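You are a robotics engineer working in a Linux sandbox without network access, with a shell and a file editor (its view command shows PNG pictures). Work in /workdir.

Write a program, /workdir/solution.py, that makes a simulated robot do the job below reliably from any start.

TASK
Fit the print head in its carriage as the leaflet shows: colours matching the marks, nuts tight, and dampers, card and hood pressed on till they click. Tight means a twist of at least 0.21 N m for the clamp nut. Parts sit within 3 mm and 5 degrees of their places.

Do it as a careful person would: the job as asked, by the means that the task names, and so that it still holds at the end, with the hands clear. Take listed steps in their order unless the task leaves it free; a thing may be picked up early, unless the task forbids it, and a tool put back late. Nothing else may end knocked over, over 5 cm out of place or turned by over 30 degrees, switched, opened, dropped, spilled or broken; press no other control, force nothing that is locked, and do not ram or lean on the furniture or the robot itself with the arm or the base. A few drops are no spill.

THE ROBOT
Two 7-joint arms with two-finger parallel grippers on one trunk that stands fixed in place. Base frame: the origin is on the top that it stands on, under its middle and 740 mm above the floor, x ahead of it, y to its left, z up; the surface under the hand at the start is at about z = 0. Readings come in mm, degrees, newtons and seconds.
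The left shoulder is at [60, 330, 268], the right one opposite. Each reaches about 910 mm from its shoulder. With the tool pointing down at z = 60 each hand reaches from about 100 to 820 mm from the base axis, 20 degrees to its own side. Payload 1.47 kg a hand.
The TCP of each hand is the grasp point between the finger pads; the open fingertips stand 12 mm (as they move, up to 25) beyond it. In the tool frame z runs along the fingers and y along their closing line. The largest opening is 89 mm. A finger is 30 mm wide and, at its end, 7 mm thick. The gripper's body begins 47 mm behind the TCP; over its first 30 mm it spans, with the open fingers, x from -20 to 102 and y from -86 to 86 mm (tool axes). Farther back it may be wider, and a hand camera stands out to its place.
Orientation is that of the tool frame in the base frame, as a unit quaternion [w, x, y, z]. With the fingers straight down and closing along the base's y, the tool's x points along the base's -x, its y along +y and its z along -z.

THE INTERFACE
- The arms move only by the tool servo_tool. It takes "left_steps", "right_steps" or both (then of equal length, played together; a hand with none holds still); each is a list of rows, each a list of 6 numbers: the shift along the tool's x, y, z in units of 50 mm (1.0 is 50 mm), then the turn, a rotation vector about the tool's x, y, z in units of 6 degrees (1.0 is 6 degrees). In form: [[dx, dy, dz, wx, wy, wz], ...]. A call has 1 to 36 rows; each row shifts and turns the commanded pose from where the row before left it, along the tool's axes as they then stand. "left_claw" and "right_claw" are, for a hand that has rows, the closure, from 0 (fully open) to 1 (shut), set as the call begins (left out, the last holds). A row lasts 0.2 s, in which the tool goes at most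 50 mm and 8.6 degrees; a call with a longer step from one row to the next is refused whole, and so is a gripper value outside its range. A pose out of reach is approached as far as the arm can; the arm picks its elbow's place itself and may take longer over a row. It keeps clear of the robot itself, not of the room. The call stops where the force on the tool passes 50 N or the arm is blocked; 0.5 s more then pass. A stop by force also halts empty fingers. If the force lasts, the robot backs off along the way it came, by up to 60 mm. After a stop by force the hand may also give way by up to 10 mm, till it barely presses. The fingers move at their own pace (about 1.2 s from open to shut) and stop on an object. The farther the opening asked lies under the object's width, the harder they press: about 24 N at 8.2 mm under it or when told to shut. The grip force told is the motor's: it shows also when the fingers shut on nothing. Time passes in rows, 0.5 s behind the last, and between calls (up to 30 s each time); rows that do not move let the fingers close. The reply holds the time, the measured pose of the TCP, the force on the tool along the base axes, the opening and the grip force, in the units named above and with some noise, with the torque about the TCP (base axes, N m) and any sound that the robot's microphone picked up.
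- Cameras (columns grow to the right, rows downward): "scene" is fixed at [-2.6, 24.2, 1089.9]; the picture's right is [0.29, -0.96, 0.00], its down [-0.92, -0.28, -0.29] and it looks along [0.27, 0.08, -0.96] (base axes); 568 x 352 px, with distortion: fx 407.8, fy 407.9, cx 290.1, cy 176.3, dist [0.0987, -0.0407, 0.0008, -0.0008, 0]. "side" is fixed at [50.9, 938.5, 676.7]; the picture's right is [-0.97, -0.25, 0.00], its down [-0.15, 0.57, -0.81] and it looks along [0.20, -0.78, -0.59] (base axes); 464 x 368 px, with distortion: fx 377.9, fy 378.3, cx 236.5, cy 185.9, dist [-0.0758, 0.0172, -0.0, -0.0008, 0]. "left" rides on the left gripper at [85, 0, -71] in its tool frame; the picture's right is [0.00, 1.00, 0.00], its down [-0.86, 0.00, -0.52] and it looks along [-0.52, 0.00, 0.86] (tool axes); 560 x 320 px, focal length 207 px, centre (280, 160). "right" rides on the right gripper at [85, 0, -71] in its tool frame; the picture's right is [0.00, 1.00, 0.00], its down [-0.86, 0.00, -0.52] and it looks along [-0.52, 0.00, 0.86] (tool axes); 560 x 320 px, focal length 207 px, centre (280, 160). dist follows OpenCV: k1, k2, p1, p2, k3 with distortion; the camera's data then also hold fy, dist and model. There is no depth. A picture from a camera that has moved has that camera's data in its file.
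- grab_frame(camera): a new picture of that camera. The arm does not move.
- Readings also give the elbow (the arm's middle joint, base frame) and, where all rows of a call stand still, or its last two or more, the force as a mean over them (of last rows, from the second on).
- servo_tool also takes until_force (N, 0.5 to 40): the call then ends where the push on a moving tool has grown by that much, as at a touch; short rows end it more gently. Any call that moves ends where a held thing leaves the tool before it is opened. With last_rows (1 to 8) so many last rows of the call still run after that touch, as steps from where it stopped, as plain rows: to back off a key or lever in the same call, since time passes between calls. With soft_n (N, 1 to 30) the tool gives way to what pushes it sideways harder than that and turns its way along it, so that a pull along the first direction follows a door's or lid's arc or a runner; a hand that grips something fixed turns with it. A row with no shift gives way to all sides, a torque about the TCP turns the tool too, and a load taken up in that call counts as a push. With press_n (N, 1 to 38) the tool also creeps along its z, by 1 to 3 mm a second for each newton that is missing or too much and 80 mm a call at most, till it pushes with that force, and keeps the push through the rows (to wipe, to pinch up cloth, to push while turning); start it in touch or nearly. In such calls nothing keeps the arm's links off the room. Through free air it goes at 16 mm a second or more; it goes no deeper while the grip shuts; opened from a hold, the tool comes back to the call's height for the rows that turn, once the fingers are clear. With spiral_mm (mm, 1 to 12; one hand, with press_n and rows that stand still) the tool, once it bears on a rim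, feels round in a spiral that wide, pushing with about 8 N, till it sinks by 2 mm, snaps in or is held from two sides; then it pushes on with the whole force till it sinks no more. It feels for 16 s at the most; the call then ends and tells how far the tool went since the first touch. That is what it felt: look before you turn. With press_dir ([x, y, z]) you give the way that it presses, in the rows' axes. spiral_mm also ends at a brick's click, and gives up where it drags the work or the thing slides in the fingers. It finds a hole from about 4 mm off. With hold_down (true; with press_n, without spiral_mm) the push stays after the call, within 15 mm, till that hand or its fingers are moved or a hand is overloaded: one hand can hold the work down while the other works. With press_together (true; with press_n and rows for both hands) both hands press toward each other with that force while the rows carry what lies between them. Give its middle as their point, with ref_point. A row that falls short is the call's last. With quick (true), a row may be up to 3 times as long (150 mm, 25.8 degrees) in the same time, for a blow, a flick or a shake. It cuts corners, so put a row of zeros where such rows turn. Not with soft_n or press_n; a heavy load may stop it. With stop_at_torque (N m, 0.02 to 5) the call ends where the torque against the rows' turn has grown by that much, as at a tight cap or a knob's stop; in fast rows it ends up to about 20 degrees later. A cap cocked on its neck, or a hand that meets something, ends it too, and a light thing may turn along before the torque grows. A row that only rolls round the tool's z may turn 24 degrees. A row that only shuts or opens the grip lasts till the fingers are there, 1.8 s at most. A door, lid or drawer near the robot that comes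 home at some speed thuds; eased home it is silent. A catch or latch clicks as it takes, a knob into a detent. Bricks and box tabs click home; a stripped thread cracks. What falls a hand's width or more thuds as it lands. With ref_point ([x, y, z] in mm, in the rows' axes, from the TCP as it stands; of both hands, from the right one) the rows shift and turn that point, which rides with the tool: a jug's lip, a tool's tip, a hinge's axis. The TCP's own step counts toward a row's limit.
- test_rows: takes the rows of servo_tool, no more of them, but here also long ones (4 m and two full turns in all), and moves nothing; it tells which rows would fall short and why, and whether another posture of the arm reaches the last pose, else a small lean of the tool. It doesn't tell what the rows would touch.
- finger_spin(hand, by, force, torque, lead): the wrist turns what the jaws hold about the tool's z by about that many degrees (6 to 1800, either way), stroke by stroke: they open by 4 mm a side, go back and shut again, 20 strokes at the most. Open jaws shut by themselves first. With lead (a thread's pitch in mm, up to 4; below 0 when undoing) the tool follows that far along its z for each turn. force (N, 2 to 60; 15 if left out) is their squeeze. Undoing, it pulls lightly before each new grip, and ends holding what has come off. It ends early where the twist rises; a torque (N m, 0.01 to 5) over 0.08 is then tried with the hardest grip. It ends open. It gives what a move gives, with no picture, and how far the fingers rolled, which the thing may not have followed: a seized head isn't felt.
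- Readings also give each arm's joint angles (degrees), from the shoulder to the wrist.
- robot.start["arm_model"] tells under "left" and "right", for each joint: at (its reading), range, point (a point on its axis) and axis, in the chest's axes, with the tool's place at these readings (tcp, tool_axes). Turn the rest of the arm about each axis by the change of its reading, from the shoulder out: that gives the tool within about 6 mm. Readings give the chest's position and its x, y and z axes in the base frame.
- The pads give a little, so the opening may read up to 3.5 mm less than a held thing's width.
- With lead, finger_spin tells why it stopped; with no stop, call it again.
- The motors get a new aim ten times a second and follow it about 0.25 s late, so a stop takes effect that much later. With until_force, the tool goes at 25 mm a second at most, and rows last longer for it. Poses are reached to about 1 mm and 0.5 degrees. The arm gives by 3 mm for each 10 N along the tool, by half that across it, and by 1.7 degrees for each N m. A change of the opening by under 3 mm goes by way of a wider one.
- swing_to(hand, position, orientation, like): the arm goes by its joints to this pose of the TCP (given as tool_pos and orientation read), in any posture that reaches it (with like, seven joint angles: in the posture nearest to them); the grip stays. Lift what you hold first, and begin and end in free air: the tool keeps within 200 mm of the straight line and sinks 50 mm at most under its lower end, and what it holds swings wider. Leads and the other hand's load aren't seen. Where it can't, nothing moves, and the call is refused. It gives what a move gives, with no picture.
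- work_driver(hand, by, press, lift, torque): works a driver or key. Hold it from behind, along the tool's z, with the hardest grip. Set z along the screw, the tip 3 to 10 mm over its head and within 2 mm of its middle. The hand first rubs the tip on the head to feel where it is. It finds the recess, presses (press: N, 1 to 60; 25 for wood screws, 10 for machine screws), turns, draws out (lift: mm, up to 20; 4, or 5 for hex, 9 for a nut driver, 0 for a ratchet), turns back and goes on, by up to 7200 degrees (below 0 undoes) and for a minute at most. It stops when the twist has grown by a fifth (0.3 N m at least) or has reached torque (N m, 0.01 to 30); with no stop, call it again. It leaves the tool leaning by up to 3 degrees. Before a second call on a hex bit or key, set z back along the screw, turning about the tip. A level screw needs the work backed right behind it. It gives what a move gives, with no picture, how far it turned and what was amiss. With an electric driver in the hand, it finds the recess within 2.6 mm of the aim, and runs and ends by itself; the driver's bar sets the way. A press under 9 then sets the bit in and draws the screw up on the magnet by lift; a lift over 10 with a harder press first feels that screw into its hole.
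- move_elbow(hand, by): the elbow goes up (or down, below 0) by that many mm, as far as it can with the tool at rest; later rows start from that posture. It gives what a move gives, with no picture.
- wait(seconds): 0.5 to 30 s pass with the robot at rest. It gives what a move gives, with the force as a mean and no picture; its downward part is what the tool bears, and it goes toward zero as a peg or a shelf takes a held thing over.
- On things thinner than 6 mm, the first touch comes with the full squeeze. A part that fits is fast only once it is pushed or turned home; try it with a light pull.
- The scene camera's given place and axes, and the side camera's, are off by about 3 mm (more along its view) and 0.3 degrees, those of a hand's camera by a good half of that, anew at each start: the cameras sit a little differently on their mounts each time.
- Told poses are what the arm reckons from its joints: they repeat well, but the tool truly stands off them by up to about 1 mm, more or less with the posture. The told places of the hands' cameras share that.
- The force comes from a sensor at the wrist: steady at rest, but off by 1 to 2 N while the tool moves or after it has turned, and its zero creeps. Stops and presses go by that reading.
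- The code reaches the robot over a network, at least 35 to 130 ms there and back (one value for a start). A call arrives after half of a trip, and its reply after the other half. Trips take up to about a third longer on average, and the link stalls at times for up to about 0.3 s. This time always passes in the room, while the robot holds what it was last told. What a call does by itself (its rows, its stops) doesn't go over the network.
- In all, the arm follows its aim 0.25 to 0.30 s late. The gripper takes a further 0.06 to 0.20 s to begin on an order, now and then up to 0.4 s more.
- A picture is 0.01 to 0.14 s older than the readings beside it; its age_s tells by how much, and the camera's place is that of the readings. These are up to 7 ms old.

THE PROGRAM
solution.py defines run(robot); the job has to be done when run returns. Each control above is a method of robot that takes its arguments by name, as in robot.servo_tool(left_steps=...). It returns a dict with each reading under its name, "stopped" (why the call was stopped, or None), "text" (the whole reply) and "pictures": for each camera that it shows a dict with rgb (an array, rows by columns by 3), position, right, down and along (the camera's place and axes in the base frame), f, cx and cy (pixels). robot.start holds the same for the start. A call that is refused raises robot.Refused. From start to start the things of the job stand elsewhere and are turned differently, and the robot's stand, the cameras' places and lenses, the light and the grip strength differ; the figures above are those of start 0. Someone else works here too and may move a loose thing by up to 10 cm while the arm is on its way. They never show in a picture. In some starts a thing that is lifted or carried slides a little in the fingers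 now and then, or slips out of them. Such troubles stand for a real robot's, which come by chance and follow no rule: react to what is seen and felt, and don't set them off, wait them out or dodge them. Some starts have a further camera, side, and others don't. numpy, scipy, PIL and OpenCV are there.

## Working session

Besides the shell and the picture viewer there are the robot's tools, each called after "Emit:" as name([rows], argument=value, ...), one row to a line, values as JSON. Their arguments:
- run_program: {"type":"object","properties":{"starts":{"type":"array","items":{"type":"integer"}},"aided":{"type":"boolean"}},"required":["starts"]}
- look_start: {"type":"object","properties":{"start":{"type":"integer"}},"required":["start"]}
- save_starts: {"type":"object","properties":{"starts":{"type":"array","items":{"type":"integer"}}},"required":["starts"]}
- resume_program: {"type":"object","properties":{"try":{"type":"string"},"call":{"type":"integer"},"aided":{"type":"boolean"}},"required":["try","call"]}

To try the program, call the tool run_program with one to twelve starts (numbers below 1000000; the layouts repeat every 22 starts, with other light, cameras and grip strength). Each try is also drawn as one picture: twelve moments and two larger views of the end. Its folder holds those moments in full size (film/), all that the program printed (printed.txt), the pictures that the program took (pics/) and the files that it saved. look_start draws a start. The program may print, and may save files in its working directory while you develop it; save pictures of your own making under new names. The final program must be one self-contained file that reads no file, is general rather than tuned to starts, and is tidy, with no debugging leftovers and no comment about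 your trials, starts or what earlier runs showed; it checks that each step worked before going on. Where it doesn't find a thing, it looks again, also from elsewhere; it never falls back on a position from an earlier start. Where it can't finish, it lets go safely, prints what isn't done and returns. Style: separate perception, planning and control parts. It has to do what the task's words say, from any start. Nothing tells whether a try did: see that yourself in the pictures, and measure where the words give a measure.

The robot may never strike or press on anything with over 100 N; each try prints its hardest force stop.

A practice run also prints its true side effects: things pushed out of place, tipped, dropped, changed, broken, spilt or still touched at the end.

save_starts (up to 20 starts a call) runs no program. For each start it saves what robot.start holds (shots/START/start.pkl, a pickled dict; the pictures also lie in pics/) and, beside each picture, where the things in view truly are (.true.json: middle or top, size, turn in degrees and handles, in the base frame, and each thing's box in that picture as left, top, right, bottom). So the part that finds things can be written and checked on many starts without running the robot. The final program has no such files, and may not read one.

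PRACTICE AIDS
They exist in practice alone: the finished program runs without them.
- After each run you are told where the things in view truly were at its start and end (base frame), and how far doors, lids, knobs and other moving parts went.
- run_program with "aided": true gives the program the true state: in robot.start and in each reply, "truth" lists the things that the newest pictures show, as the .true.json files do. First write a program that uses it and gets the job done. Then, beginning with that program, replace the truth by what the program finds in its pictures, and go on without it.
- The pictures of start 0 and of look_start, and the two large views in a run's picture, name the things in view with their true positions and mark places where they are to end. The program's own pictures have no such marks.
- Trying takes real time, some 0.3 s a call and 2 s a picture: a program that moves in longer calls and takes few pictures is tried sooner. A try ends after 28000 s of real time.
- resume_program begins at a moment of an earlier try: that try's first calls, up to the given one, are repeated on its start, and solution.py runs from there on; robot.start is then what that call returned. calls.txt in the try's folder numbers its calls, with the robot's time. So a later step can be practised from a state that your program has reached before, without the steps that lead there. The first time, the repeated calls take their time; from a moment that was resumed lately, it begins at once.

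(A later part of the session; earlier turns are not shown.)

Emit:
run_program(starts=[0,3,4,5,6,9,10,11,12,14], aided=true)

```text
start 0: the program ran to its end; ended at 329 s after 181 calls; force stops 0; side effects: none; picture: runs/019_start0/film.png
truly, at the start (base frame, mm): print head middle [212.0, 418.0, 17.0], turned 77.0 degrees; clamp frame middle [463.0, 281.0, 7.0], turned -81.0 degrees; clamp nut middle [197.0, 96.0, 10.0], turned -7.0 degrees; clamp nut middle [454.0, -87.0, 10.0], turned 122.0 degrees; black damper middle [252.0, 146.0, 20.0], turned -139.0 degrees; cyan damper middle [498.0, -191.0, 20.0], turned -12.0 degrees; magenta damper middle [444.0, 65.0, 20.0], turned -96.0 degrees; yellow damper middle [147.0, 260.0, 20.0], turned -108.0 degrees; white damper middle [434.0, -251.0, 20.0], turned 48.0 degrees; driver card middle [470.0, -19.0, 23.0], turned 8.0 degrees; damper hood middle [389.0, 517.0, 19.0], turned 92.0 degrees; print head leaflet middle [642.0, 110.0, 133.0], turned -93.0 degrees; peg board middle [365.0, -55.0, 8.0], turned -90.0 degrees
truly, at the end (base frame, mm): print head middle [340.0, 220.0, 33.0], turned -90.0 degrees; clamp frame middle [431.0, 233.0, 15.0], turned -90.0 degrees; clamp nut middle [197.0, 96.0, 10.0], turned -7.0 degrees; clamp nut middle [454.0, -87.0, 10.0], turned 122.0 degrees; black damper middle [252.0, 146.0, 20.0], turned -139.0 degrees; cyan damper middle [498.0, -191.0, 20.0], turned -12.0 degrees; magenta damper middle [444.0, 65.0, 20.0], turned -96.0 degrees; yellow damper middle [147.0, 260.0, 20.0], turned -108.0 degrees; white damper middle [434.0, -251.0, 20.0], turned 48.0 degrees; driver card middle [470.0, -19.0, 23.0], turned 8.0 degrees; damper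 hood middle [389.0, 517.0, 19.0], turned 92.0 degrees; peg board middle [365.0, -55.0, 8.0], turned -90.0 degrees
DROP frame
Trying again: let fall.
Trying again: there is no way to take the frame.
Trying again: there is no way to take the frame.
Trying again: there is no way to take the frame.
Trying again: there is no way to take the frame.
Trying again: there is no way to take the frame.
Trying again: there is no way to take the frame.
Trying again: there is no way to take the frame.
Stopped: the frame could not be fitted. Not done: frame, nut 1, nut 2, black, cyan, magenta, yellow, white, card, hood.
heard 
mishaps 8 real 503 cpu 102

start 3: the program ran to its end; ended at 1637 s after 806 calls; force stops 0; side effects: none; picture: runs/019_start3/film.png
truly, at the start (base frame, mm): print head middle [269.0, 504.0, 17.0], turned 62.0 degrees; clamp frame middle [194.0, 291.0, 7.0], turned 61.0 degrees; clamp nut middle [473.0, 272.0, 10.0], turned 31.0 degrees; clamp nut middle [164.0, 93.0, 10.0], turned -79.0 degrees; black damper middle [227.0, 63.0, 20.0], turned -134.0 degrees; cyan damper middle [489.0, 193.0, 20.0], turned 12.0 degrees; magenta damper middle [248.0, 141.0, 20.0], turned 14.0 degrees; yellow damper middle [283.0, 45.0, 20.0], turned -72.0 degrees; white damper middle [456.0, 39.0, 20.0], turned -102.0 degrees; driver card middle [271.0, -212.0, 23.0], turned 51.0 degrees; damper hood middle [498.0, 420.0, 19.0], turned 123.0 degrees; print head leaflet middle [636.0, 121.0, 133.0], turned -91.0 degrees; peg board middle [365.0, -55.0, 8.0], turned -90.0 degrees
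truly, at the end (base frame, mm): print head middle [340.0, 220.0, 33.0], turned -90.0 degrees; clamp frame middle [341.0, 219.0, 47.0], turned 90.0 degrees; clamp nut middle [340.0, 305.0, 58.0], turned 69.0 degrees; clamp nut middle [340.0, 135.0, 58.0], turned -19.0 degrees; black damper middle [340.0, 264.0, 60.0], turned -90.0 degrees; cyan damper middle [340.0, 242.0, 60.0], turned 90.0 degrees; magenta damper middle [340.0, 220.0, 60.0], turned 90.0 degrees; yellow damper middle [340.0, 198.0, 60.0], turned -90.0 degrees; white damper middle [340.0, 176.0, 60.0], turned -90.0 degrees; driver card middle [399.0, 220.0, 40.0], turned -90.0 degrees; damper hood middle [341.0, 219.0, 67.0], turned -90.0 degrees; peg board middle [365.0, -55.0, 8.0], turned -90.0 degrees
Trying again: the fingers met something on the way to the head.
DROP frame
Trying again: let fall.
DROP white
Trying again: let fall.
Trying again: a swing was stopped: stopped (right hand): the held thing left the tool; the commanded pose is now the measured one.
DROP card
Trying again: let fall.
Trying again: the card has left the fingers.
Trying again: swing_to was refused: it found no way there; nothing moved.
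DROP hood
Trying again: let fall.
All parts are fitted.
heard snap|snap|snap|snap|thud|snap|snap|snap
mishaps 8 real 1876 cpu 187

start 4: the program ran to its end; ended at 439 s after 233 calls; force stops 0; side effects: none; picture: runs/019_start4/film.png
truly, at the start (base frame, mm): print head middle [193.0, 406.0, 17.0], turned 148.0 degrees; clamp frame middle [338.0, 469.0, 7.0], turned -108.0 degrees; clamp nut middle [277.0, -181.0, 10.0], turned -139.0 degrees; clamp nut middle [439.0, 0.0, 10.0], turned -19.0 degrees; black damper middle [382.0, 80.0, 20.0], turned 71.0 degrees; cyan damper middle [179.0, 175.0, 20.0], turned -84.0 degrees; magenta damper middle [194.0, 35.0, 20.0], turned 75.0 degrees; yellow damper middle [469.0, 202.0, 20.0], turned 124.0 degrees; white damper middle [469.0, 63.0, 20.0], turned 169.0 degrees; driver card middle [480.0, -78.0, 23.0], turned -115.0 degrees; damper hood middle [542.0, 428.0, 19.0], turned -169.0 degrees; print head leaflet middle [629.0, 53.0, 133.0], turned -91.0 degrees; peg board middle [365.0, -55.0, 8.0], turned -90.0 degrees
truly, at the end (base frame, mm): print head middle [340.0, 220.0, 33.0], turned -90.0 degrees; clamp frame middle [255.0, 282.0, 7.0], turned -104.0 degrees; clamp nut middle [277.0, -181.0, 10.0], turned -139.0 degrees; clamp nut middle [439.0, 0.0, 10.0], turned -19.0 degrees; black damper middle [382.0, 80.0, 20.0], turned 71.0 degrees; cyan damper middle [493.0, -318.0, 20.0], turned 135.0 degrees; magenta damper middle [194.0, 35.0, 20.0], turned 75.0 degrees; yellow damper middle [469.0, 202.0, 20.0], turned 124.0 degrees; white damper middle [469.0, 63.0, 20.0], turned 169.0 degrees; driver card middle [480.0, -78.0, 23.0], turned -115.0 degrees; damper hood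 middle [542.0, 428.0, 19.0], turned -169.0 degrees
DROP frame
Trying again: let fall.
Trying again: there is no way to take the frame.
Trying again: there is no way to take the frame.
Trying again: there is no way to take the frame.
Trying again: there is no way to take the frame.
Trying again: there is no way to take the frame.
Trying again: there is no way to take the frame.
Stopped: the frame could not be fitted. Not done: frame, nut 1, nut 2, black, cyan, magenta, yellow, white, card, hood.
heard 
mishaps 7 real 669 cpu 138

start 5: the program ran to its end; ended at 1643 s after 863 calls; force stops 0; side effects: none; picture: runs/019_start5/film.png
truly, at the start (base frame, mm): print head middle [107.0, -50.0, 17.0], turned 54.0 degrees; clamp frame middle [251.0, 42.0, 7.0], turned -56.0 degrees; clamp nut middle [296.0, -321.0, 10.0], turned 135.0 degrees; clamp nut middle [605.0, -229.0, 10.0], turned 102.0 degrees; black damper middle [353.0, -294.0, 20.0], turned 46.0 degrees; cyan damper middle [516.0, -164.0, 20.0], turned 62.0 degrees; magenta damper middle [710.0, -301.0, 20.0], turned 30.0 degrees; yellow damper middle [570.0, -177.0, 20.0], turned 170.0 degrees; white damper middle [365.0, -418.0, 20.0], turned 138.0 degrees; driver card middle [272.0, -257.0, 23.0], turned -115.0 degrees; damper hood middle [183.0, -236.0, 19.0], turned -151.0 degrees; print head leaflet middle [676.0, -56.0, 133.0], turned -45.0 degrees; peg board middle [580.0, -346.0, 8.0], turned -45.0 degrees
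truly, at the end (base frame, mm): print head middle [368.0, -170.0, 33.0], turned -45.0 degrees; clamp frame middle [367.0, -169.0, 47.0], turned -45.0 degrees; clamp nut middle [428.0, -230.0, 58.0], turned 33.0 degrees; clamp nut middle [308.0, -109.0, 58.0], turned 163.0 degrees; black damper middle [337.0, -139.0, 60.0], turned 135.0 degrees; cyan damper middle [353.0, -154.0, 60.0], turned 134.0 degrees; magenta damper middle [368.0, -170.0, 60.0], turned 135.0 degrees; yellow damper middle [384.0, -185.0, 60.0], turned 133.0 degrees; white damper middle [399.0, -201.0, 60.0], turned 135.0 degrees; driver card middle [409.0, -128.0, 39.0], turned -45.0 degrees; damper hood middle [367.0, -169.0, 67.0], turned -45.0 degrees
DROP head
Trying again: let fall.
DROP frame
Trying again: let fall.
DROP nut 1
Trying again: let fall.
DROP nut 2
Trying again: let fall.
DROP black
Trying again: let fall.
Trying again: the white does not go in.
Trying again: the hood has left the fingers.
DROP hood
Trying again: let fall.
Trying again: the hood is not where it was.
All parts are fitted.
heard snap|snap|snap|snap|snap|snap|snap
mishaps 9 real 2009 cpu 209

start 6: the program ran to its end; ended at 1236 s after 760 calls; force stops 0; side effects: ph nut1 on the floor; picture: runs/019_start6/film.png
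truly, at the start (base frame, mm): print head middle [282.0, 357.0, 17.0], turned 53.0 degrees; clamp frame middle [543.0, 387.0, 7.0], turned -130.0 degrees; clamp nut middle [396.0, 105.0, 10.0], turned 93.0 degrees; clamp nut middle [137.0, 212.0, 10.0], turned 69.0 degrees; black damper middle [270.0, -150.0, 20.0], turned -123.0 degrees; cyan damper middle [183.0, -83.0, 20.0], turned -96.0 degrees; magenta damper middle [59.0, -149.0, 20.0], turned -61.0 degrees; yellow damper middle [211.0, 284.0, 20.0], turned 14.0 degrees; white damper middle [328.0, 20.0, 20.0], turned 154.0 degrees; driver card middle [258.0, -20.0, 23.0], turned -152.0 degrees; damper hood middle [653.0, 318.0, 19.0], turned 53.0 degrees; print head leaflet middle [521.0, 13.0, 133.0], turned -131.0 degrees; peg board middle [148.0, -14.0, 8.0], turned -135.0 degrees
truly, at the end (base frame, mm): print head middle [325.0, 198.0, 33.0], turned -135.0 degrees; clamp frame middle [325.0, 198.0, 47.0], turned -135.0 degrees; clamp nut middle [396.0, 105.0, 10.0], turned 93.0 degrees; clamp nut middle [512.0, 1520.0, -730.0], turned -107.0 degrees; black damper middle [270.0, -150.0, 20.0], turned -123.0 degrees; cyan damper middle [183.0, -83.0, 20.0], turned -96.0 degrees; magenta damper middle [59.0, -149.0, 20.0], turned -61.0 degrees; yellow damper middle [211.0, 284.0, 20.0], turned 14.0 degrees; white damper middle [328.0, 20.0, 20.0], turned 154.0 degrees; driver card middle [258.0, -20.0, 23.0], turned -152.0 degrees; damper hood middle [653.0, 318.0, 19.0], turned 53.0 degrees; peg board middle [148.0, -14.0, 8.0], turned -135.0 degrees; print head leaflet middle [521.0, 13.0, 133.0], turned -131.0 degrees
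DROP nut 1
Trying again: let fall.
Trying again: the nut 1 is not to be found.
Trying again: the nut 1 is not to be found.
Trying again: the nut 1 is not to be found.
Trying again: the nut 1 is not to be found.
Trying again: the nut 1 is not to be found.
Trying again: the nut 1 is not to be found.
Trying again: the nut 1 is not to be found.
Stopped: the nut 1 could not be fitted. Not done: nut 1, nut 2, black, cyan, magenta, yellow, white, card, hood.
heard thud, thud, thud, thud
mishaps 8 real 1505 cpu 277

start 9: the program ran to its end; ended at 1854 s after 940 calls; force stops 0; side effects: none; picture: runs/019_start9/film.png
truly, at the start (base frame, mm): print head middle [156.0, 207.0, 17.0], turned 114.0 degrees; clamp frame middle [269.0, 473.0, 7.0], turned -17.0 degrees; clamp nut middle [443.0, 6.0, 10.0], turned 33.0 degrees; clamp nut middle [250.0, 184.0, 10.0], turned 99.0 degrees; black damper middle [241.0, 92.0, 20.0], turned -57.0 degrees; cyan damper middle [450.0, 313.0, 20.0], turned -160.0 degrees; magenta damper middle [445.0, -107.0, 20.0], turned 69.0 degrees; yellow damper middle [182.0, 25.0, 20.0], turned 55.0 degrees; white damper middle [491.0, 242.0, 20.0], turned 105.0 degrees; driver card middle [505.0, -171.0, 23.0], turned 68.0 degrees; damper hood middle [512.0, 459.0, 19.0], turned -23.0 degrees; print head leaflet middle [638.0, 70.0, 133.0], turned -89.0 degrees; peg board middle [365.0, -55.0, 8.0], turned -90.0 degrees
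truly, at the end (base frame, mm): print head middle [340.0, 220.0, 33.0], turned -90.0 degrees; clamp frame middle [340.0, 220.0, 47.0], turned 90.0 degrees; clamp nut middle [340.0, 305.0, 58.0], turned 19.0 degrees; clamp nut middle [340.0, 135.0, 58.0], turned 96.0 degrees; black damper middle [340.0, 264.0, 60.0], turned -90.0 degrees; cyan damper middle [340.0, 242.0, 60.0], turned -90.0 degrees; magenta damper middle [340.0, 220.0, 60.0], turned 90.0 degrees; yellow damper middle [340.0, 198.0, 60.0], turned -90.0 degrees; white damper middle [340.0, 176.0, 60.0], turned -90.0 degrees; driver card middle [398.0, 220.0, 39.0], turned 90.0 degrees; damper hood middle [340.0, 220.0, 67.0], turned -90.0 degrees; peg board middle [365.0, -55.0, 8.0], turned -90.0 degrees
DROP frame
Trying again: let fall.
DROP nut 1
Trying again: let fall.
Trying again: the fingers missed the nut 2.
DROP black
Trying again: let fall.
DROP cyan
Trying again: let fall.
DROP white
Trying again: let fall.
DROP hood
Trying again: let fall.
All parts are fitted.
heard snap|snap|pop|snap|snap|snap|snap|snap|snap
mishaps 7 real 2043 cpu 238

start 10: the program ran to its end; ended at 1793 s after 930 calls; force stops 0; side effects: none; picture: runs/019_start10/film.png
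truly, at the start (base frame, mm): print head middle [195.0, 382.0, 17.0], turned -154.0 degrees; clamp frame middle [352.0, 478.0, 7.0], turned -84.0 degrees; clamp nut middle [504.0, -84.0, 10.0], turned 121.0 degrees; clamp nut middle [184.0, 218.0, 10.0], turned -91.0 degrees; black damper middle [152.0, 89.0, 20.0], turned -50.0 degrees; cyan damper middle [136.0, 164.0, 20.0], turned 143.0 degrees; magenta damper middle [162.0, -128.0, 20.0], turned 32.0 degrees; yellow damper middle [463.0, 94.0, 20.0], turned -18.0 degrees; white damper middle [483.0, 249.0, 20.0], turned 100.0 degrees; driver card middle [476.0, -163.0, 23.0], turned -47.0 degrees; damper hood middle [517.0, 518.0, 19.0], turned -140.0 degrees; peg board middle [365.0, -55.0, 8.0], turned -90.0 degrees; print head leaflet middle [658.0, 101.0, 133.0], turned -92.0 degrees
truly, at the end (base frame, mm): print head middle [340.0, 220.0, 33.0], turned -90.0 degrees; clamp frame middle [340.0, 219.0, 47.0], turned -90.0 degrees; clamp nut middle [340.0, 135.0, 58.0], turned 15.0 degrees; clamp nut middle [340.0, 305.0, 58.0], turned -41.0 degrees; black damper middle [340.0, 264.0, 60.0], turned 90.0 degrees; cyan damper middle [340.0, 242.0, 60.0], turned 88.0 degrees; magenta damper middle [340.0, 220.0, 60.0], turned 90.0 degrees; yellow damper middle [340.0, 198.0, 60.0], turned 90.0 degrees; white damper middle [340.0, 176.0, 60.0], turned -90.0 degrees; driver card middle [351.0, 526.0, 23.0], turned -180.0 degrees; damper hood middle [517.0, 518.0, 19.0], turned -140.0 degrees; peg board middle [365.0, -55.0, 8.0], turned -90.0 degrees
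DROP head
Trying again: let fall.
DROP frame
Trying again: let fall.
DROP nut 1
Trying again: let fall.
Trying again: the nut 2 is not fast.
DROP black
Trying again: let fall.
DROP white
Trying again: let fall.
DROP card
Trying again: let fall.
Trying again: the card is not where it was.
Trying again: swing_to was refused: it found no way there; nothing moved.
Trying again: swing_to was refused: it found no way there; nothing moved.
Trying again: swing_to was refused: it found no way there; nothing moved.
Stopped: the card could not be fitted. Not done: card, hood.
heard thud|snap|snap|snap|snap|snap
mishaps 11 real 2018 cpu 198

start 11: the program ran to its end; ended at 581 s after 228 calls; force stops 0; side effects: none; picture: runs/019_start11/film.png
truly, at the start (base frame, mm): print head middle [365.0, 289.0, 17.0], turned -12.0 degrees; clamp frame middle [173.0, 217.0, 7.0], turned 93.0 degrees; clamp nut middle [405.0, 17.0, 10.0], turned 127.0 degrees; clamp nut middle [379.0, -33.0, 10.0], turned -135.0 degrees; black damper middle [217.0, -117.0, 20.0], turned 40.0 degrees; cyan damper middle [169.0, 25.0, 20.0], turned -126.0 degrees; magenta damper middle [351.0, -82.0, 20.0], turned 154.0 degrees; yellow damper middle [95.0, 123.0, 20.0], turned -23.0 degrees; white damper middle [108.0, -2.0, 20.0], turned -142.0 degrees; driver card middle [-53.0, -118.0, 23.0], turned 116.0 degrees; damper hood middle [556.0, 198.0, 19.0], turned 61.0 degrees; print head leaflet middle [502.0, -133.0, 133.0], turned -139.0 degrees
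truly, at the end (base frame, mm): print head middle [246.0, 225.0, 22.0], turned -107.0 degrees; clamp frame middle [173.0, 217.0, 7.0], turned 93.0 degrees; clamp nut middle [405.0, 17.0, 10.0], turned 127.0 degrees; clamp nut middle [379.0, -33.0, 10.0], turned -135.0 degrees; black damper middle [217.0, -117.0, 20.0], turned 40.0 degrees; cyan damper middle [169.0, 25.0, 20.0], turned -126.0 degrees; magenta damper middle [351.0, -82.0, 20.0], turned 154.0 degrees; yellow damper middle [95.0, 123.0, 20.0], turned -23.0 degrees; white damper middle [108.0, -2.0, 20.0], turned -142.0 degrees; driver card middle [-53.0, -118.0, 23.0], turned 116.0 degrees; damper hood middle [556.0, 198.0, 19.0], turned 61.0 degrees; print head leaflet middle [502.0, -133.0, 133.0], turned -139.0 degrees; peg board middle [149.0, -85.0, 8.0], turned -135.0 degrees
DROP head
Trying again: let fall.
Trying again: the fingers missed the head.
Trying again: the fingers missed the head.
Trying again: the fingers missed the head.
Trying again: the fingers missed the head.
Trying again: the fingers missed the head.
Trying again: the fingers missed the head.
Trying again: the fingers missed the head.
Stopped: the head could not be fitted. Not done: head, frame, nut 1, nut 2, black, cyan, magenta, yellow, white, card, hood.
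heard 
mishaps 8 real 924 cpu 278

start 12: the program ran to its end; ended at 1979 s after 934 calls; force stops 0; side effects: none; picture: runs/019_start12/film.png
truly, at the start (base frame, mm): print head middle [115.0, 169.0, 17.0], turned 95.0 degrees; clamp frame middle [280.0, 484.0, 7.0], turned -113.0 degrees; clamp nut middle [461.0, -201.0, 10.0], turned -32.0 degrees; clamp nut middle [418.0, 92.0, 10.0], turned -2.0 degrees; black damper middle [296.0, -296.0, 20.0], turned 13.0 degrees; cyan damper middle [219.0, 298.0, 20.0], turned 141.0 degrees; magenta damper middle [112.0, -156.0, 20.0], turned 104.0 degrees; yellow damper middle [453.0, 45.0, 20.0], turned 161.0 degrees; white damper middle [180.0, 102.0, 20.0], turned -157.0 degrees; driver card middle [246.0, -114.0, 23.0], turned 95.0 degrees; damper hood middle [398.0, 486.0, 19.0], turned -94.0 degrees; print head leaflet middle [586.0, 150.0, 133.0], turned -90.0 degrees; peg board middle [315.0, -105.0, 8.0], turned -90.0 degrees
truly, at the end (base frame, mm): print head middle [290.0, 170.0, 33.0], turned -90.0 degrees; clamp frame middle [290.0, 169.0, 47.0], turned 90.0 degrees; clamp nut middle [290.0, 255.0, 58.0], turned -3.0 degrees; clamp nut middle [290.0, 85.0, 58.0], turned -72.0 degrees; black damper middle [291.0, 214.0, 60.0], turned -90.0 degrees; cyan damper middle [291.0, 192.0, 60.0], turned 90.0 degrees; magenta damper middle [290.0, 170.0, 60.0], turned -90.0 degrees; yellow damper middle [290.0, 148.0, 60.0], turned -90.0 degrees; white damper middle [290.0, 126.0, 60.0], turned -90.0 degrees; driver card middle [348.0, 170.0, 40.0], turned -90.0 degrees; damper hood middle [290.0, 169.0, 67.0], turned -90.0 degrees
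DROP frame
Trying again: let fall.
DROP black
Trying again: let fall.
DROP cyan
Trying again: let fall.
DROP white
Trying again: let fall.
DROP card
Trying again: let fall.
DROP hood
Trying again: let fall.
All parts are fitted.
heard snap|snap|snap|snap|thud|snap|snap|snap
mishaps 6 real 2344 cpu 250

start 14: the program ran to its end; ended at 1110 s after 689 calls; force stops 0; side effects: none; picture: runs/019_start14/film.png
truly, at the start (base frame, mm): print head middle [469.0, 483.0, 17.0], turned 70.0 degrees; clamp frame middle [312.0, 428.0, 7.0], turned -64.0 degrees; clamp nut middle [183.0, -92.0, 10.0], turned -1.0 degrees; clamp nut middle [112.0, 240.0, 10.0], turned -117.0 degrees; black damper middle [315.0, 11.0, 20.0], turned -80.0 degrees; cyan damper middle [170.0, 145.0, 20.0], turned -178.0 degrees; magenta damper middle [105.0, 103.0, 20.0], turned 145.0 degrees; yellow damper middle [115.0, 45.0, 20.0], turned -48.0 degrees; white damper middle [184.0, 251.0, 20.0], turned 40.0 degrees; driver card middle [247.0, 257.0, 23.0], turned -166.0 degrees; damper hood middle [637.0, 280.0, 19.0], turned 128.0 degrees; print head leaflet middle [497.0, -66.0, 133.0], turned -139.0 degrees
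truly, at the end (base frame, mm): print head middle [326.0, 198.0, 33.0], turned -135.0 degrees; clamp frame middle [326.0, 198.0, 47.0], turned -135.0 degrees; clamp nut middle [183.0, -92.0, 10.0], turned -1.0 degrees; clamp nut middle [81.0, 328.0, 14.0], turned 5.0 degrees; black damper middle [315.0, 11.0, 20.0], turned -80.0 degrees; cyan damper middle [170.0, 145.0, 20.0], turned -178.0 degrees; magenta damper middle [105.0, 103.0, 20.0], turned 145.0 degrees; yellow damper middle [115.0, 45.0, 20.0], turned -48.0 degrees; white damper middle [184.0, 251.0, 20.0], turned 40.0 degrees; driver card middle [244.0, 267.0, 23.0], turned -150.0 degrees; damper hood middle [637.0, 280.0, 19.0], turned 128.0 degrees; print head leaflet middle [497.0, -66.0, 133.0], turned -139.0 degrees; peg board middle [148.0, -14.0, 8.0], turned -135.0 degrees
DROP frame
Trying again: let fall.
DROP nut 1
Trying again: let fall.
Trying again: the nut 1 is not to be found.
Trying again: the nut 1 is not to be found.
Trying again: the nut 1 is not to be found.
Trying again: the nut 1 is not to be found.
Trying again: the nut 1 is not to be found.
Trying again: the nut 1 is not to be found.
Stopped: the nut 1 could not be fitted. Not done: nut 1, nut 2, black, cyan, magenta, yellow, white, card, hood.
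heard 
mishaps 8 real 1406 cpu 267
```

```bash
cd /workdir; cp dev/final_017.py solution.py; for s in 0 4 11; do echo "=== $s"; awk '/let fall/{f=1} f' runs/019_start$s/trace.txt | grep -v " pic \| swing " | head -22 | cut -c1-190; done
```

```text
=== 0
 !! advance Mishap let fall
> advance frame
 > locate frame
  > search frame
   #87 servo l {'left_claw': 0.0} t150 p(361.4,307.6,185.7) F(0.1,0.2,0.2) op88.8 
   = find_anywhere frame (430.5,233.6,6.4)y-89.3t180.0 L0.73 S0.35 M0.42 
   = find_fallen frame (431.2,232.7,14.5)y-89.9t154.7 L0.89 S0.68 M0.65 [3s]
  = examine magenta (444.1,65.8,19.9)y-95.5t0.0 L0.71 S0.89 M0.78 
  = find_fallen frame (431.2,232.9,14.2)y-89.9t154.5 L0.91 S0.62 M0.61 [4s]
  = examine frame (431.2,232.9,14.8)y90.1t154.5 L0.91 S0.62 M0.61 [6s]
  TRUE frame (431.2,232.9,14.8)y90.1t154.5 (431,233,15)y-90t154
 = next_move frame None 
 !! advance Mishap there is no way to take the frame
> advance frame
 > locate frame
  = examine magenta (443.9,65.7,19.9)y-96.8t0.0 L0.69 S0.87 M0.77 
  = find_fallen frame (431.3,233.0,14.1)y90.1t154.7 L0.92 S0.62 M0.61 [4s]
  = examine frame (431.3,233.0,14.7)y90.1t154.8 L0.92 S0.63 M0.62 [6s]
  TRUE frame (431.3,233.0,14.7)y90.1t154.8 (431,233,15)y-90t154
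 = next_move frame None 
 !! advance Mishap there is no way to take the frame
> advance frame
=== 4
 !! advance Mishap let fall
> advance frame
 > locate frame
  > search frame
   #117 servo l {'left_claw': 0.0} t195 p(317.6,352.0,186.4) F(0.4,0.0,0.2) op88.8 
   = find_anywhere frame (253.5,281.4,6.4)y-103.5t0.0 L0.86 S0.55 M0.56 
   = find_fallen frame (254.5,281.6,7.2)y-103.4t179.4 L0.91 S0.89 M0.78 [3s]
  = examine cyan (179.0,174.4,19.9)y96.3t0.0 L0.70 S0.79 M0.72 
  = find_fallen frame (254.7,281.6,6.5)y76.5t179.7 L0.91 S0.81 M0.73 [4s]
  = examine frame (254.7,281.6,6.4)y76.5t180.0 L0.91 S0.80 M0.73 [5s]
  TRUE frame (254.7,281.6,6.4)y76.5t180.0 (255,282,7)y-104t180
 = next_move frame plan[cyan right c4.3 lean0/0 g(0.0,0.0,33.0) op30/26] [8s]
 > take 
  #141 servo r {'right_claw': 0.66} t243 p(360.0,-329.9,325.9) F(-0.5,0.3,0.0) op30.0 
  = follow cyan (178.8,175.1,19.9)y95.7t0.0 
  #147 servo r {'until_force': 5.0} t253 p(179.3,175.9,33.4) F(-0.1,0.3,0.6) op30.0 
  #148 servo r {'right_claw': 1.0} t254 p(179.3,175.9,33.2) F(0.3,0.0,0.2) op14.0 
 #151 servo r {'until_force': 15.0} t259 p(178.8,175.9,90.0) F(-0.3,0.1,0.0) op14.0  H=16.8 held(-0.3,0.0,33.2)(-0.1,-0.0,0.0)
 = bring  None 
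 > set_down 
  = slid cyan None 
  #155 servo r {'until_force': 5.0} t266 p(492.7,-318.3,44.6) F(0.2,0.1,-0.2) op14.0  H=-28.6 held(-0.3,0.0,33.2)(-0.1,-0.0,0.0)
=== 11
 !! advance Mishap let fall
> advance head
 > locate head
  > search head
   #62 servo l {'left_claw': 0.0} t109 p(255.2,116.7,185.4) F(0.1,0.1,0.1) op88.4 
   = find_anywhere head (228.1,231.8,22.0)y-114.4t90.0 L0.57 S0.33 M0.40 [3s]
   = find_fallen head (227.2,231.8,28.8)y-113.4t99.8 L0.64 S0.56 M0.57 [3s]
  = examine frame (173.1,217.3,6.4)y92.7t0.0 L0.92 S0.86 M0.76 
  = find_fallen head (227.5,231.8,27.7)y-113.3t98.9 L0.57 S0.52 M0.54 [4s]
  = examine head (227.4,231.9,28.6)y-113.2t99.2 L0.57 S0.55 M0.55 [6s]
  TRUE head (227.4,231.9,28.6)y-113.2t99.2 (227,232,29)y-113t100
 = next_move head plan[head left c12.3 lean13/52 g(8.4,-31.2,16.5) op49/45] [27s]
 > take 
  #84 servo l {'left_claw': 0.45} t174 p(132.7,177.6,145.3) F(0.3,0.1,-0.1) op48.5 
  = follow head (227.4,231.4,28.6)y-113.1t99.2 
  #89 servo l {'until_force': 5.0} t181 p(229.5,224.7,60.2) F(0.0,-0.1,0.3) op48.5 
  #90 servo l {'left_claw': 1.0} t182 p(229.7,224.5,60.0) F(0.4,0.0,0.2) op28.4 
  #91 servo l {'left_claw': 0.45} t184 p(229.7,224.5,60.0) F(0.1,0.0,0.0) op49.1 
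  #92 servo l {'until_force': 15.0} t187 p(234.8,211.6,118.1) F(0.1,0.2,-0.1) op49.1 
  !! take Mishap the fingers missed the head
> advance head
 > locate head
```

```bash
cd /workdir; grep "claw': 1.0\|next_move" runs/019_start11/trace.txt | cut -c1-150; echo; echo === 14; awk '/let fall/{f++} f>1' runs/019_start14/trace.txt | grep -v " pic \| swing " | head -32 | cut -c1-170; grep -n "card" runs/019_start14/trace.txt | cut -c1-150 | head; echo === 10; awk '/advance card/{f++} f>1' runs/019_start10/trace.txt | grep -v " pic \| swing \|servo\|find_\|examine\|locate" | cut -c1-170; grep REFUSED -B2 runs/019_start10/trace.txt | cut -c1-200 | head -30
```

```text
 = next_move head plan[head left c2.9 lean0/0 g(0.0,0.0,36.6) op60/56] 
  #51 servo l {'left_claw': 1.0} t90 p(364.8,288.9,37.0) F(-0.3,0.2,0.5) op44.0 
 #59 servo l {'left_claw': 1.0} t103 p(319.9,149.1,117.0) F(-0.1,-0.1,0.2) op0.0 
 = next_move head plan[head left c12.3 lean13/52 g(8.4,-31.2,16.5) op49/45] [27s]
  #90 servo l {'left_claw': 1.0} t182 p(229.7,224.5,60.0) F(0.4,0.0,0.2) op28.4 
 = next_move head plan[head left c12.4 lean10/50 g(0.0,-27.5,16.5) op49/45] [28s]
  #112 servo l {'left_claw': 1.0} t246 p(234.5,231.6,55.6) F(0.3,0.2,0.3) op28.7 
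 = next_move head plan[head right c10.8 lean13/50 g(0.0,-27.5,16.5) op49/45] [27s]
  #136 servo r {'right_claw': 1.0} t313 p(238.5,228.1,55.0) F(0.3,-0.2,0.4) op28.7 
 = next_move head plan[head right c11.9 lean22/52 g(-8.4,-31.2,16.5) op49/45] [28s]
  #158 servo r {'right_claw': 1.0} t379 p(254.0,231.9,53.1) F(-0.8,0.2,1.2) op28.7 
 = next_move head plan[head right c12.1 lean17/50 g(10.0,-27.5,16.5) op49/45] [28s]
  #180 servo r {'right_claw': 1.0} t443 p(248.0,212.0,49.8) F(-0.3,0.5,1.2) op28.4 
 = next_move head plan[head right c9.8 lean0/50 g(0.0,-27.5,16.5) op49/45] [22s]
  #202 servo r {'right_claw': 1.0} t508 p(241.0,226.8,49.7) F(-0.5,0.3,0.2) op28.4 
 = next_move head plan[head right c11.2 lean15/52 g(-8.4,-31.2,16.5) op49/45] [22s]
  #224 servo r {'right_claw': 1.0} t571 p(246.3,234.1,53.0) F(-0.3,0.1,0.5) op28.4 

=== 14
 !! advance Mishap let fall
> advance nut 1
 > locate nut 1
  > search nut 1
   #224 servo l {'left_claw': 0.0} t418 p(429.1,311.3,185.4) F(0.1,0.1,0.2) op88.4 
   = find_anywhere nut (93.4,99.2,13.2)y-149.3t90.0 L-0.29 S0.06 M0.00 
   = find_fallen nut (342.0,228.7,23.9)y17.2t134.9 L-0.01 S0.00 M0.00 
   = find_anywhere nut (94.4,98.5,13.2)y22.1t90.0 L-0.08 S0.32 M0.00 
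   = find_fallen nut (379.8,249.8,29.0)y-134.9t112.9 L-0.02 S0.00 M0.00 
   = find_anywhere nut (344.8,264.0,16.2)y-120.1t37.5 L0.03 S0.48 M0.19 
   = find_fallen nut (359.5,264.7,22.7)y-35.4t46.6 L0.05 S0.00 M0.00 
   = find_anywhere nut (352.5,281.8,12.7)y-1.7t37.5 L0.01 S0.00 M0.00 
   = find_fallen nut (400.3,348.7,16.5)y153.8t124.7 L0.00 S0.00 M0.00 
   = find_anywhere nut (279.4,237.8,9.7)y-59.6t180.0 L-0.48 S0.03 M0.00 
   = find_fallen nut (348.0,244.4,11.9)y-152.2t72.2 L0.01 S0.00 M0.00 
   = find_anywhere nut None 
   = find_fallen nut (318.1,183.4,53.8)y115.9t95.3 L-0.16 S0.10 M0.00 
   = find_anywhere nut (97.8,100.2,9.7)y-127.3t180.0 L-0.04 S0.27 M0.00 
   = find_fallen nut (348.2,243.7,23.2)y86.5t99.3 L0.01 S0.00 M0.00 
   = find_anywhere nut (481.9,240.7,13.2)y23.6t90.0 L-0.48 S0.01 M0.00 
   = find_fallen nut (383.6,256.4,23.3)y-119.3t98.8 L0.00 S0.00 M0.00 
   = find_anywhere nut (103.1,110.1,13.2)y51.4t90.0 L-0.18 S0.34 M0.00 
   = find_fallen nut (348.7,242.8,18.5)y-5.1t23.6 L0.00 S0.00 M0.00 
   !! search Mishap the nut 1 is not to be found
> advance nut 1
 > locate nut 1
  > search nut 1
   = find_anywhere nut (244.9,81.8,13.2)y72.0t90.0 L-0.41 S0.08 M0.00 
   = find_fallen nut (352.0,234.1,21.1)y45.6t95.0 L0.00 S0.00 M0.00 
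   = find_anywhere nut (95.1,98.7,13.2)y-158.3t90.0 L-0.04 S0.02 M0.00 
   = find_fallen nut (362.4,216.6,20.8)y-125.0t45.4 L0.00 S0.00 M0.00 
   = find_anywhere nut (281.6,227.9,9.7)y-65.0t0.0 L0.01 S0.00 M0.00 
36: = find_anywhere card (247.0,257.8,22.8)y-166.1t0.0 L0.69 S0.81 M0.73 
126:  = examine card (243.9,266.7,22.8)y30.4t0.0 L0.73 S0.73 M0.69 
127:  = examine card (243.9,266.7,22.8)y30.4t0.0 L0.73 S0.73 M0.69 
=== 10
> advance card
  > search card
  TRUE card (436.3,210.3,15.8)y141.3t100.7 (436,210,16)y-39t101
 = next_move card plan[card left c16.9 lean43/60 g(0.0,22.7,30.3) op66/62] 
 > take 
  = follow card None 
  !! take Mishap the card is not where it was
> advance card
  TRUE card (491.2,144.0,6.8)y-39.0t90.0 (491,144,7)y-39t92
 = next_move card plan[card left c4.2 lean0/0 g(0.0,-17.8,23.0) op66/62] [3s]
 > take 
  = follow card (490.9,143.8,6.7)y-39.0t90.0 
 = bring  None 
 > set_down 
  = slid card None 
> advance card
  TRUE card (350.9,526.0,6.7)y89.8t90.0 (351,525,7)y90t92
 = next_move card plan[card left c17.4 lean60/30 g(0.0,-18.9,35.8) op66/62] 
 > take 
  #819 swing_to REFUSED it found no way there; nothing moved
  #821 swing_to REFUSED it found no way there; nothing moved
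  #823 swing_to REFUSED it found no way there; nothing moved
  #825 swing_to REFUSED it found no way there; nothing moved
  !! travel swing_to was refused: it found no way there; nothing moved
> advance card
  TRUE card (350.8,526.0,6.7)y89.9t90.0 (351,525,7)y90t92
 = next_move card plan[card left c30.4 lean60/30 g(0.0,-18.9,35.8) op66/62] 
 > take 
  #840 swing_to REFUSED it found no way there; nothing moved
  #842 swing_to REFUSED it found no way there; nothing moved
  #844 swing_to REFUSED it found no way there; nothing moved
  #846 swing_to REFUSED it found no way there; nothing moved
  !! travel swing_to was refused: it found no way there; nothing moved
> advance card
  TRUE card (350.7,525.9,6.7)y89.9t90.0 (351,525,7)y90t92
 = next_move card plan[card left c21.2 lean45/45 g(0.0,-22.7,38.6) op66/62] 
 > take 
  #861 swing_to REFUSED it found no way there; nothing moved
  #863 swing_to REFUSED it found no way there; nothing moved
  #865 swing_to REFUSED it found no way there; nothing moved
  #867 swing_to REFUSED it found no way there; nothing moved
  !! travel swing_to was refused: it found no way there; nothing moved
> advance card
  TRUE card (350.8,526.1,6.7)y-90.3t90.0 (351,525,7)y90t92
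 = next_move card plan[card left c3.1 lean0/0 g(0.0,17.8,23.0) op66/62] 
 > take 
  = follow card (351.0,526.0,6.7)y-90.3t90.0 
 = bring  None 
 > set_down 
  = slid card None 
> advance card
  TRUE card (350.8,525.8,6.7)y134.9t90.0 (351,525,7)y135t92
 = next_move card plan[card left c18.9 lean30/60 g(0.0,-22.9,42.0) op66/62] 
 > take 
  = follow card (350.7,525.6,6.7)y134.7t90.0 
 = bring  None 
 > set_down 
  = slid card None 
 > take 
  #818 servo l {'left_claw': 0.26} t1628 p(332.5,526.1,106.8) F(0.5,0.6,-0.2) op66.0 
  #819 swing_to REFUSED it found no way there; nothing moved
  #820 swing l  t1632 p(312.5,541.4,119.8) F(0.1,0.0,-0.4) op66.0 q(-23,-26,-34,164,39,33,-4)
  #821 swing_to REFUSED it found no way there; nothing moved
  #822 swing l  t1634 p(299.1,543.0,112.8) F(0.2,0.1,-0.4) op66.0 q(-17,-31,-51,170,58,29,-77)
  #823 swing_to REFUSED it found no way there; nothing moved
  #824 swing l  t1635 p(292.0,537.2,103.4) F(0.4,-0.4,0.0) op66.0 q(-14,-34,-59,172,69,27,-115)
  #825 swing_to REFUSED it found no way there; nothing moved
--
 > take 
  #839 servo l {'left_claw': 0.26} t1657 p(335.2,535.5,106.8) F(0.2,0.1,-0.3) op66.0 
  #840 swing_to REFUSED it found no way there; nothing moved
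  #841 swing l  t1660 p(311.3,551.7,122.7) F(0.0,0.1,-0.1) op66.0 q(-26,-25,-32,163,40,33,-20)
  #842 swing_to REFUSED it found no way there; nothing moved
  #843 swing l  t1662 p(297.7,550.1,115.2) F(0.1,-0.5,0.2) op66.0 q(-18,-31,-50,169,59,28,-85)
  #844 swing_to REFUSED it found no way there; nothing moved
  #845 swing l  t1664 p(290.6,541.3,104.0) F(0.6,0.2,0.0) op66.0 q(-14,-34,-59,172,68,27,-118)
  #846 swing_to REFUSED it found no way there; nothing moved
--
 > take 
  #860 servo l {'left_claw': 0.26} t1684 p(335.2,534.9,106.9) F(0.0,0.2,-0.1) op66.0 
  #861 swing_to REFUSED it found no way there; nothing moved
  #862 swing l  t1688 p(304.3,499.2,100.0) F(0.1,0.3,-0.1) op66.0 q(-65,-23,18,163,46,46,-8)
  #863 swing_to REFUSED it found no way there; nothing moved
  #864 swing l  t1690 p(300.4,503.4,101.7) F(-0.2,-0.1,-0.2) op66.0 q(-70,-27,19,169,65,46,-67)
  #865 swing_to REFUSED it found no way there; nothing moved
  #866 swing l  t1691 p(298.1,511.9,104.4) F(-0.1,0.0,-0.2) op66.0 q(-73,-29,20,171,75,46,-97)
  #867 swing_to REFUSED it found no way there; nothing moved
```

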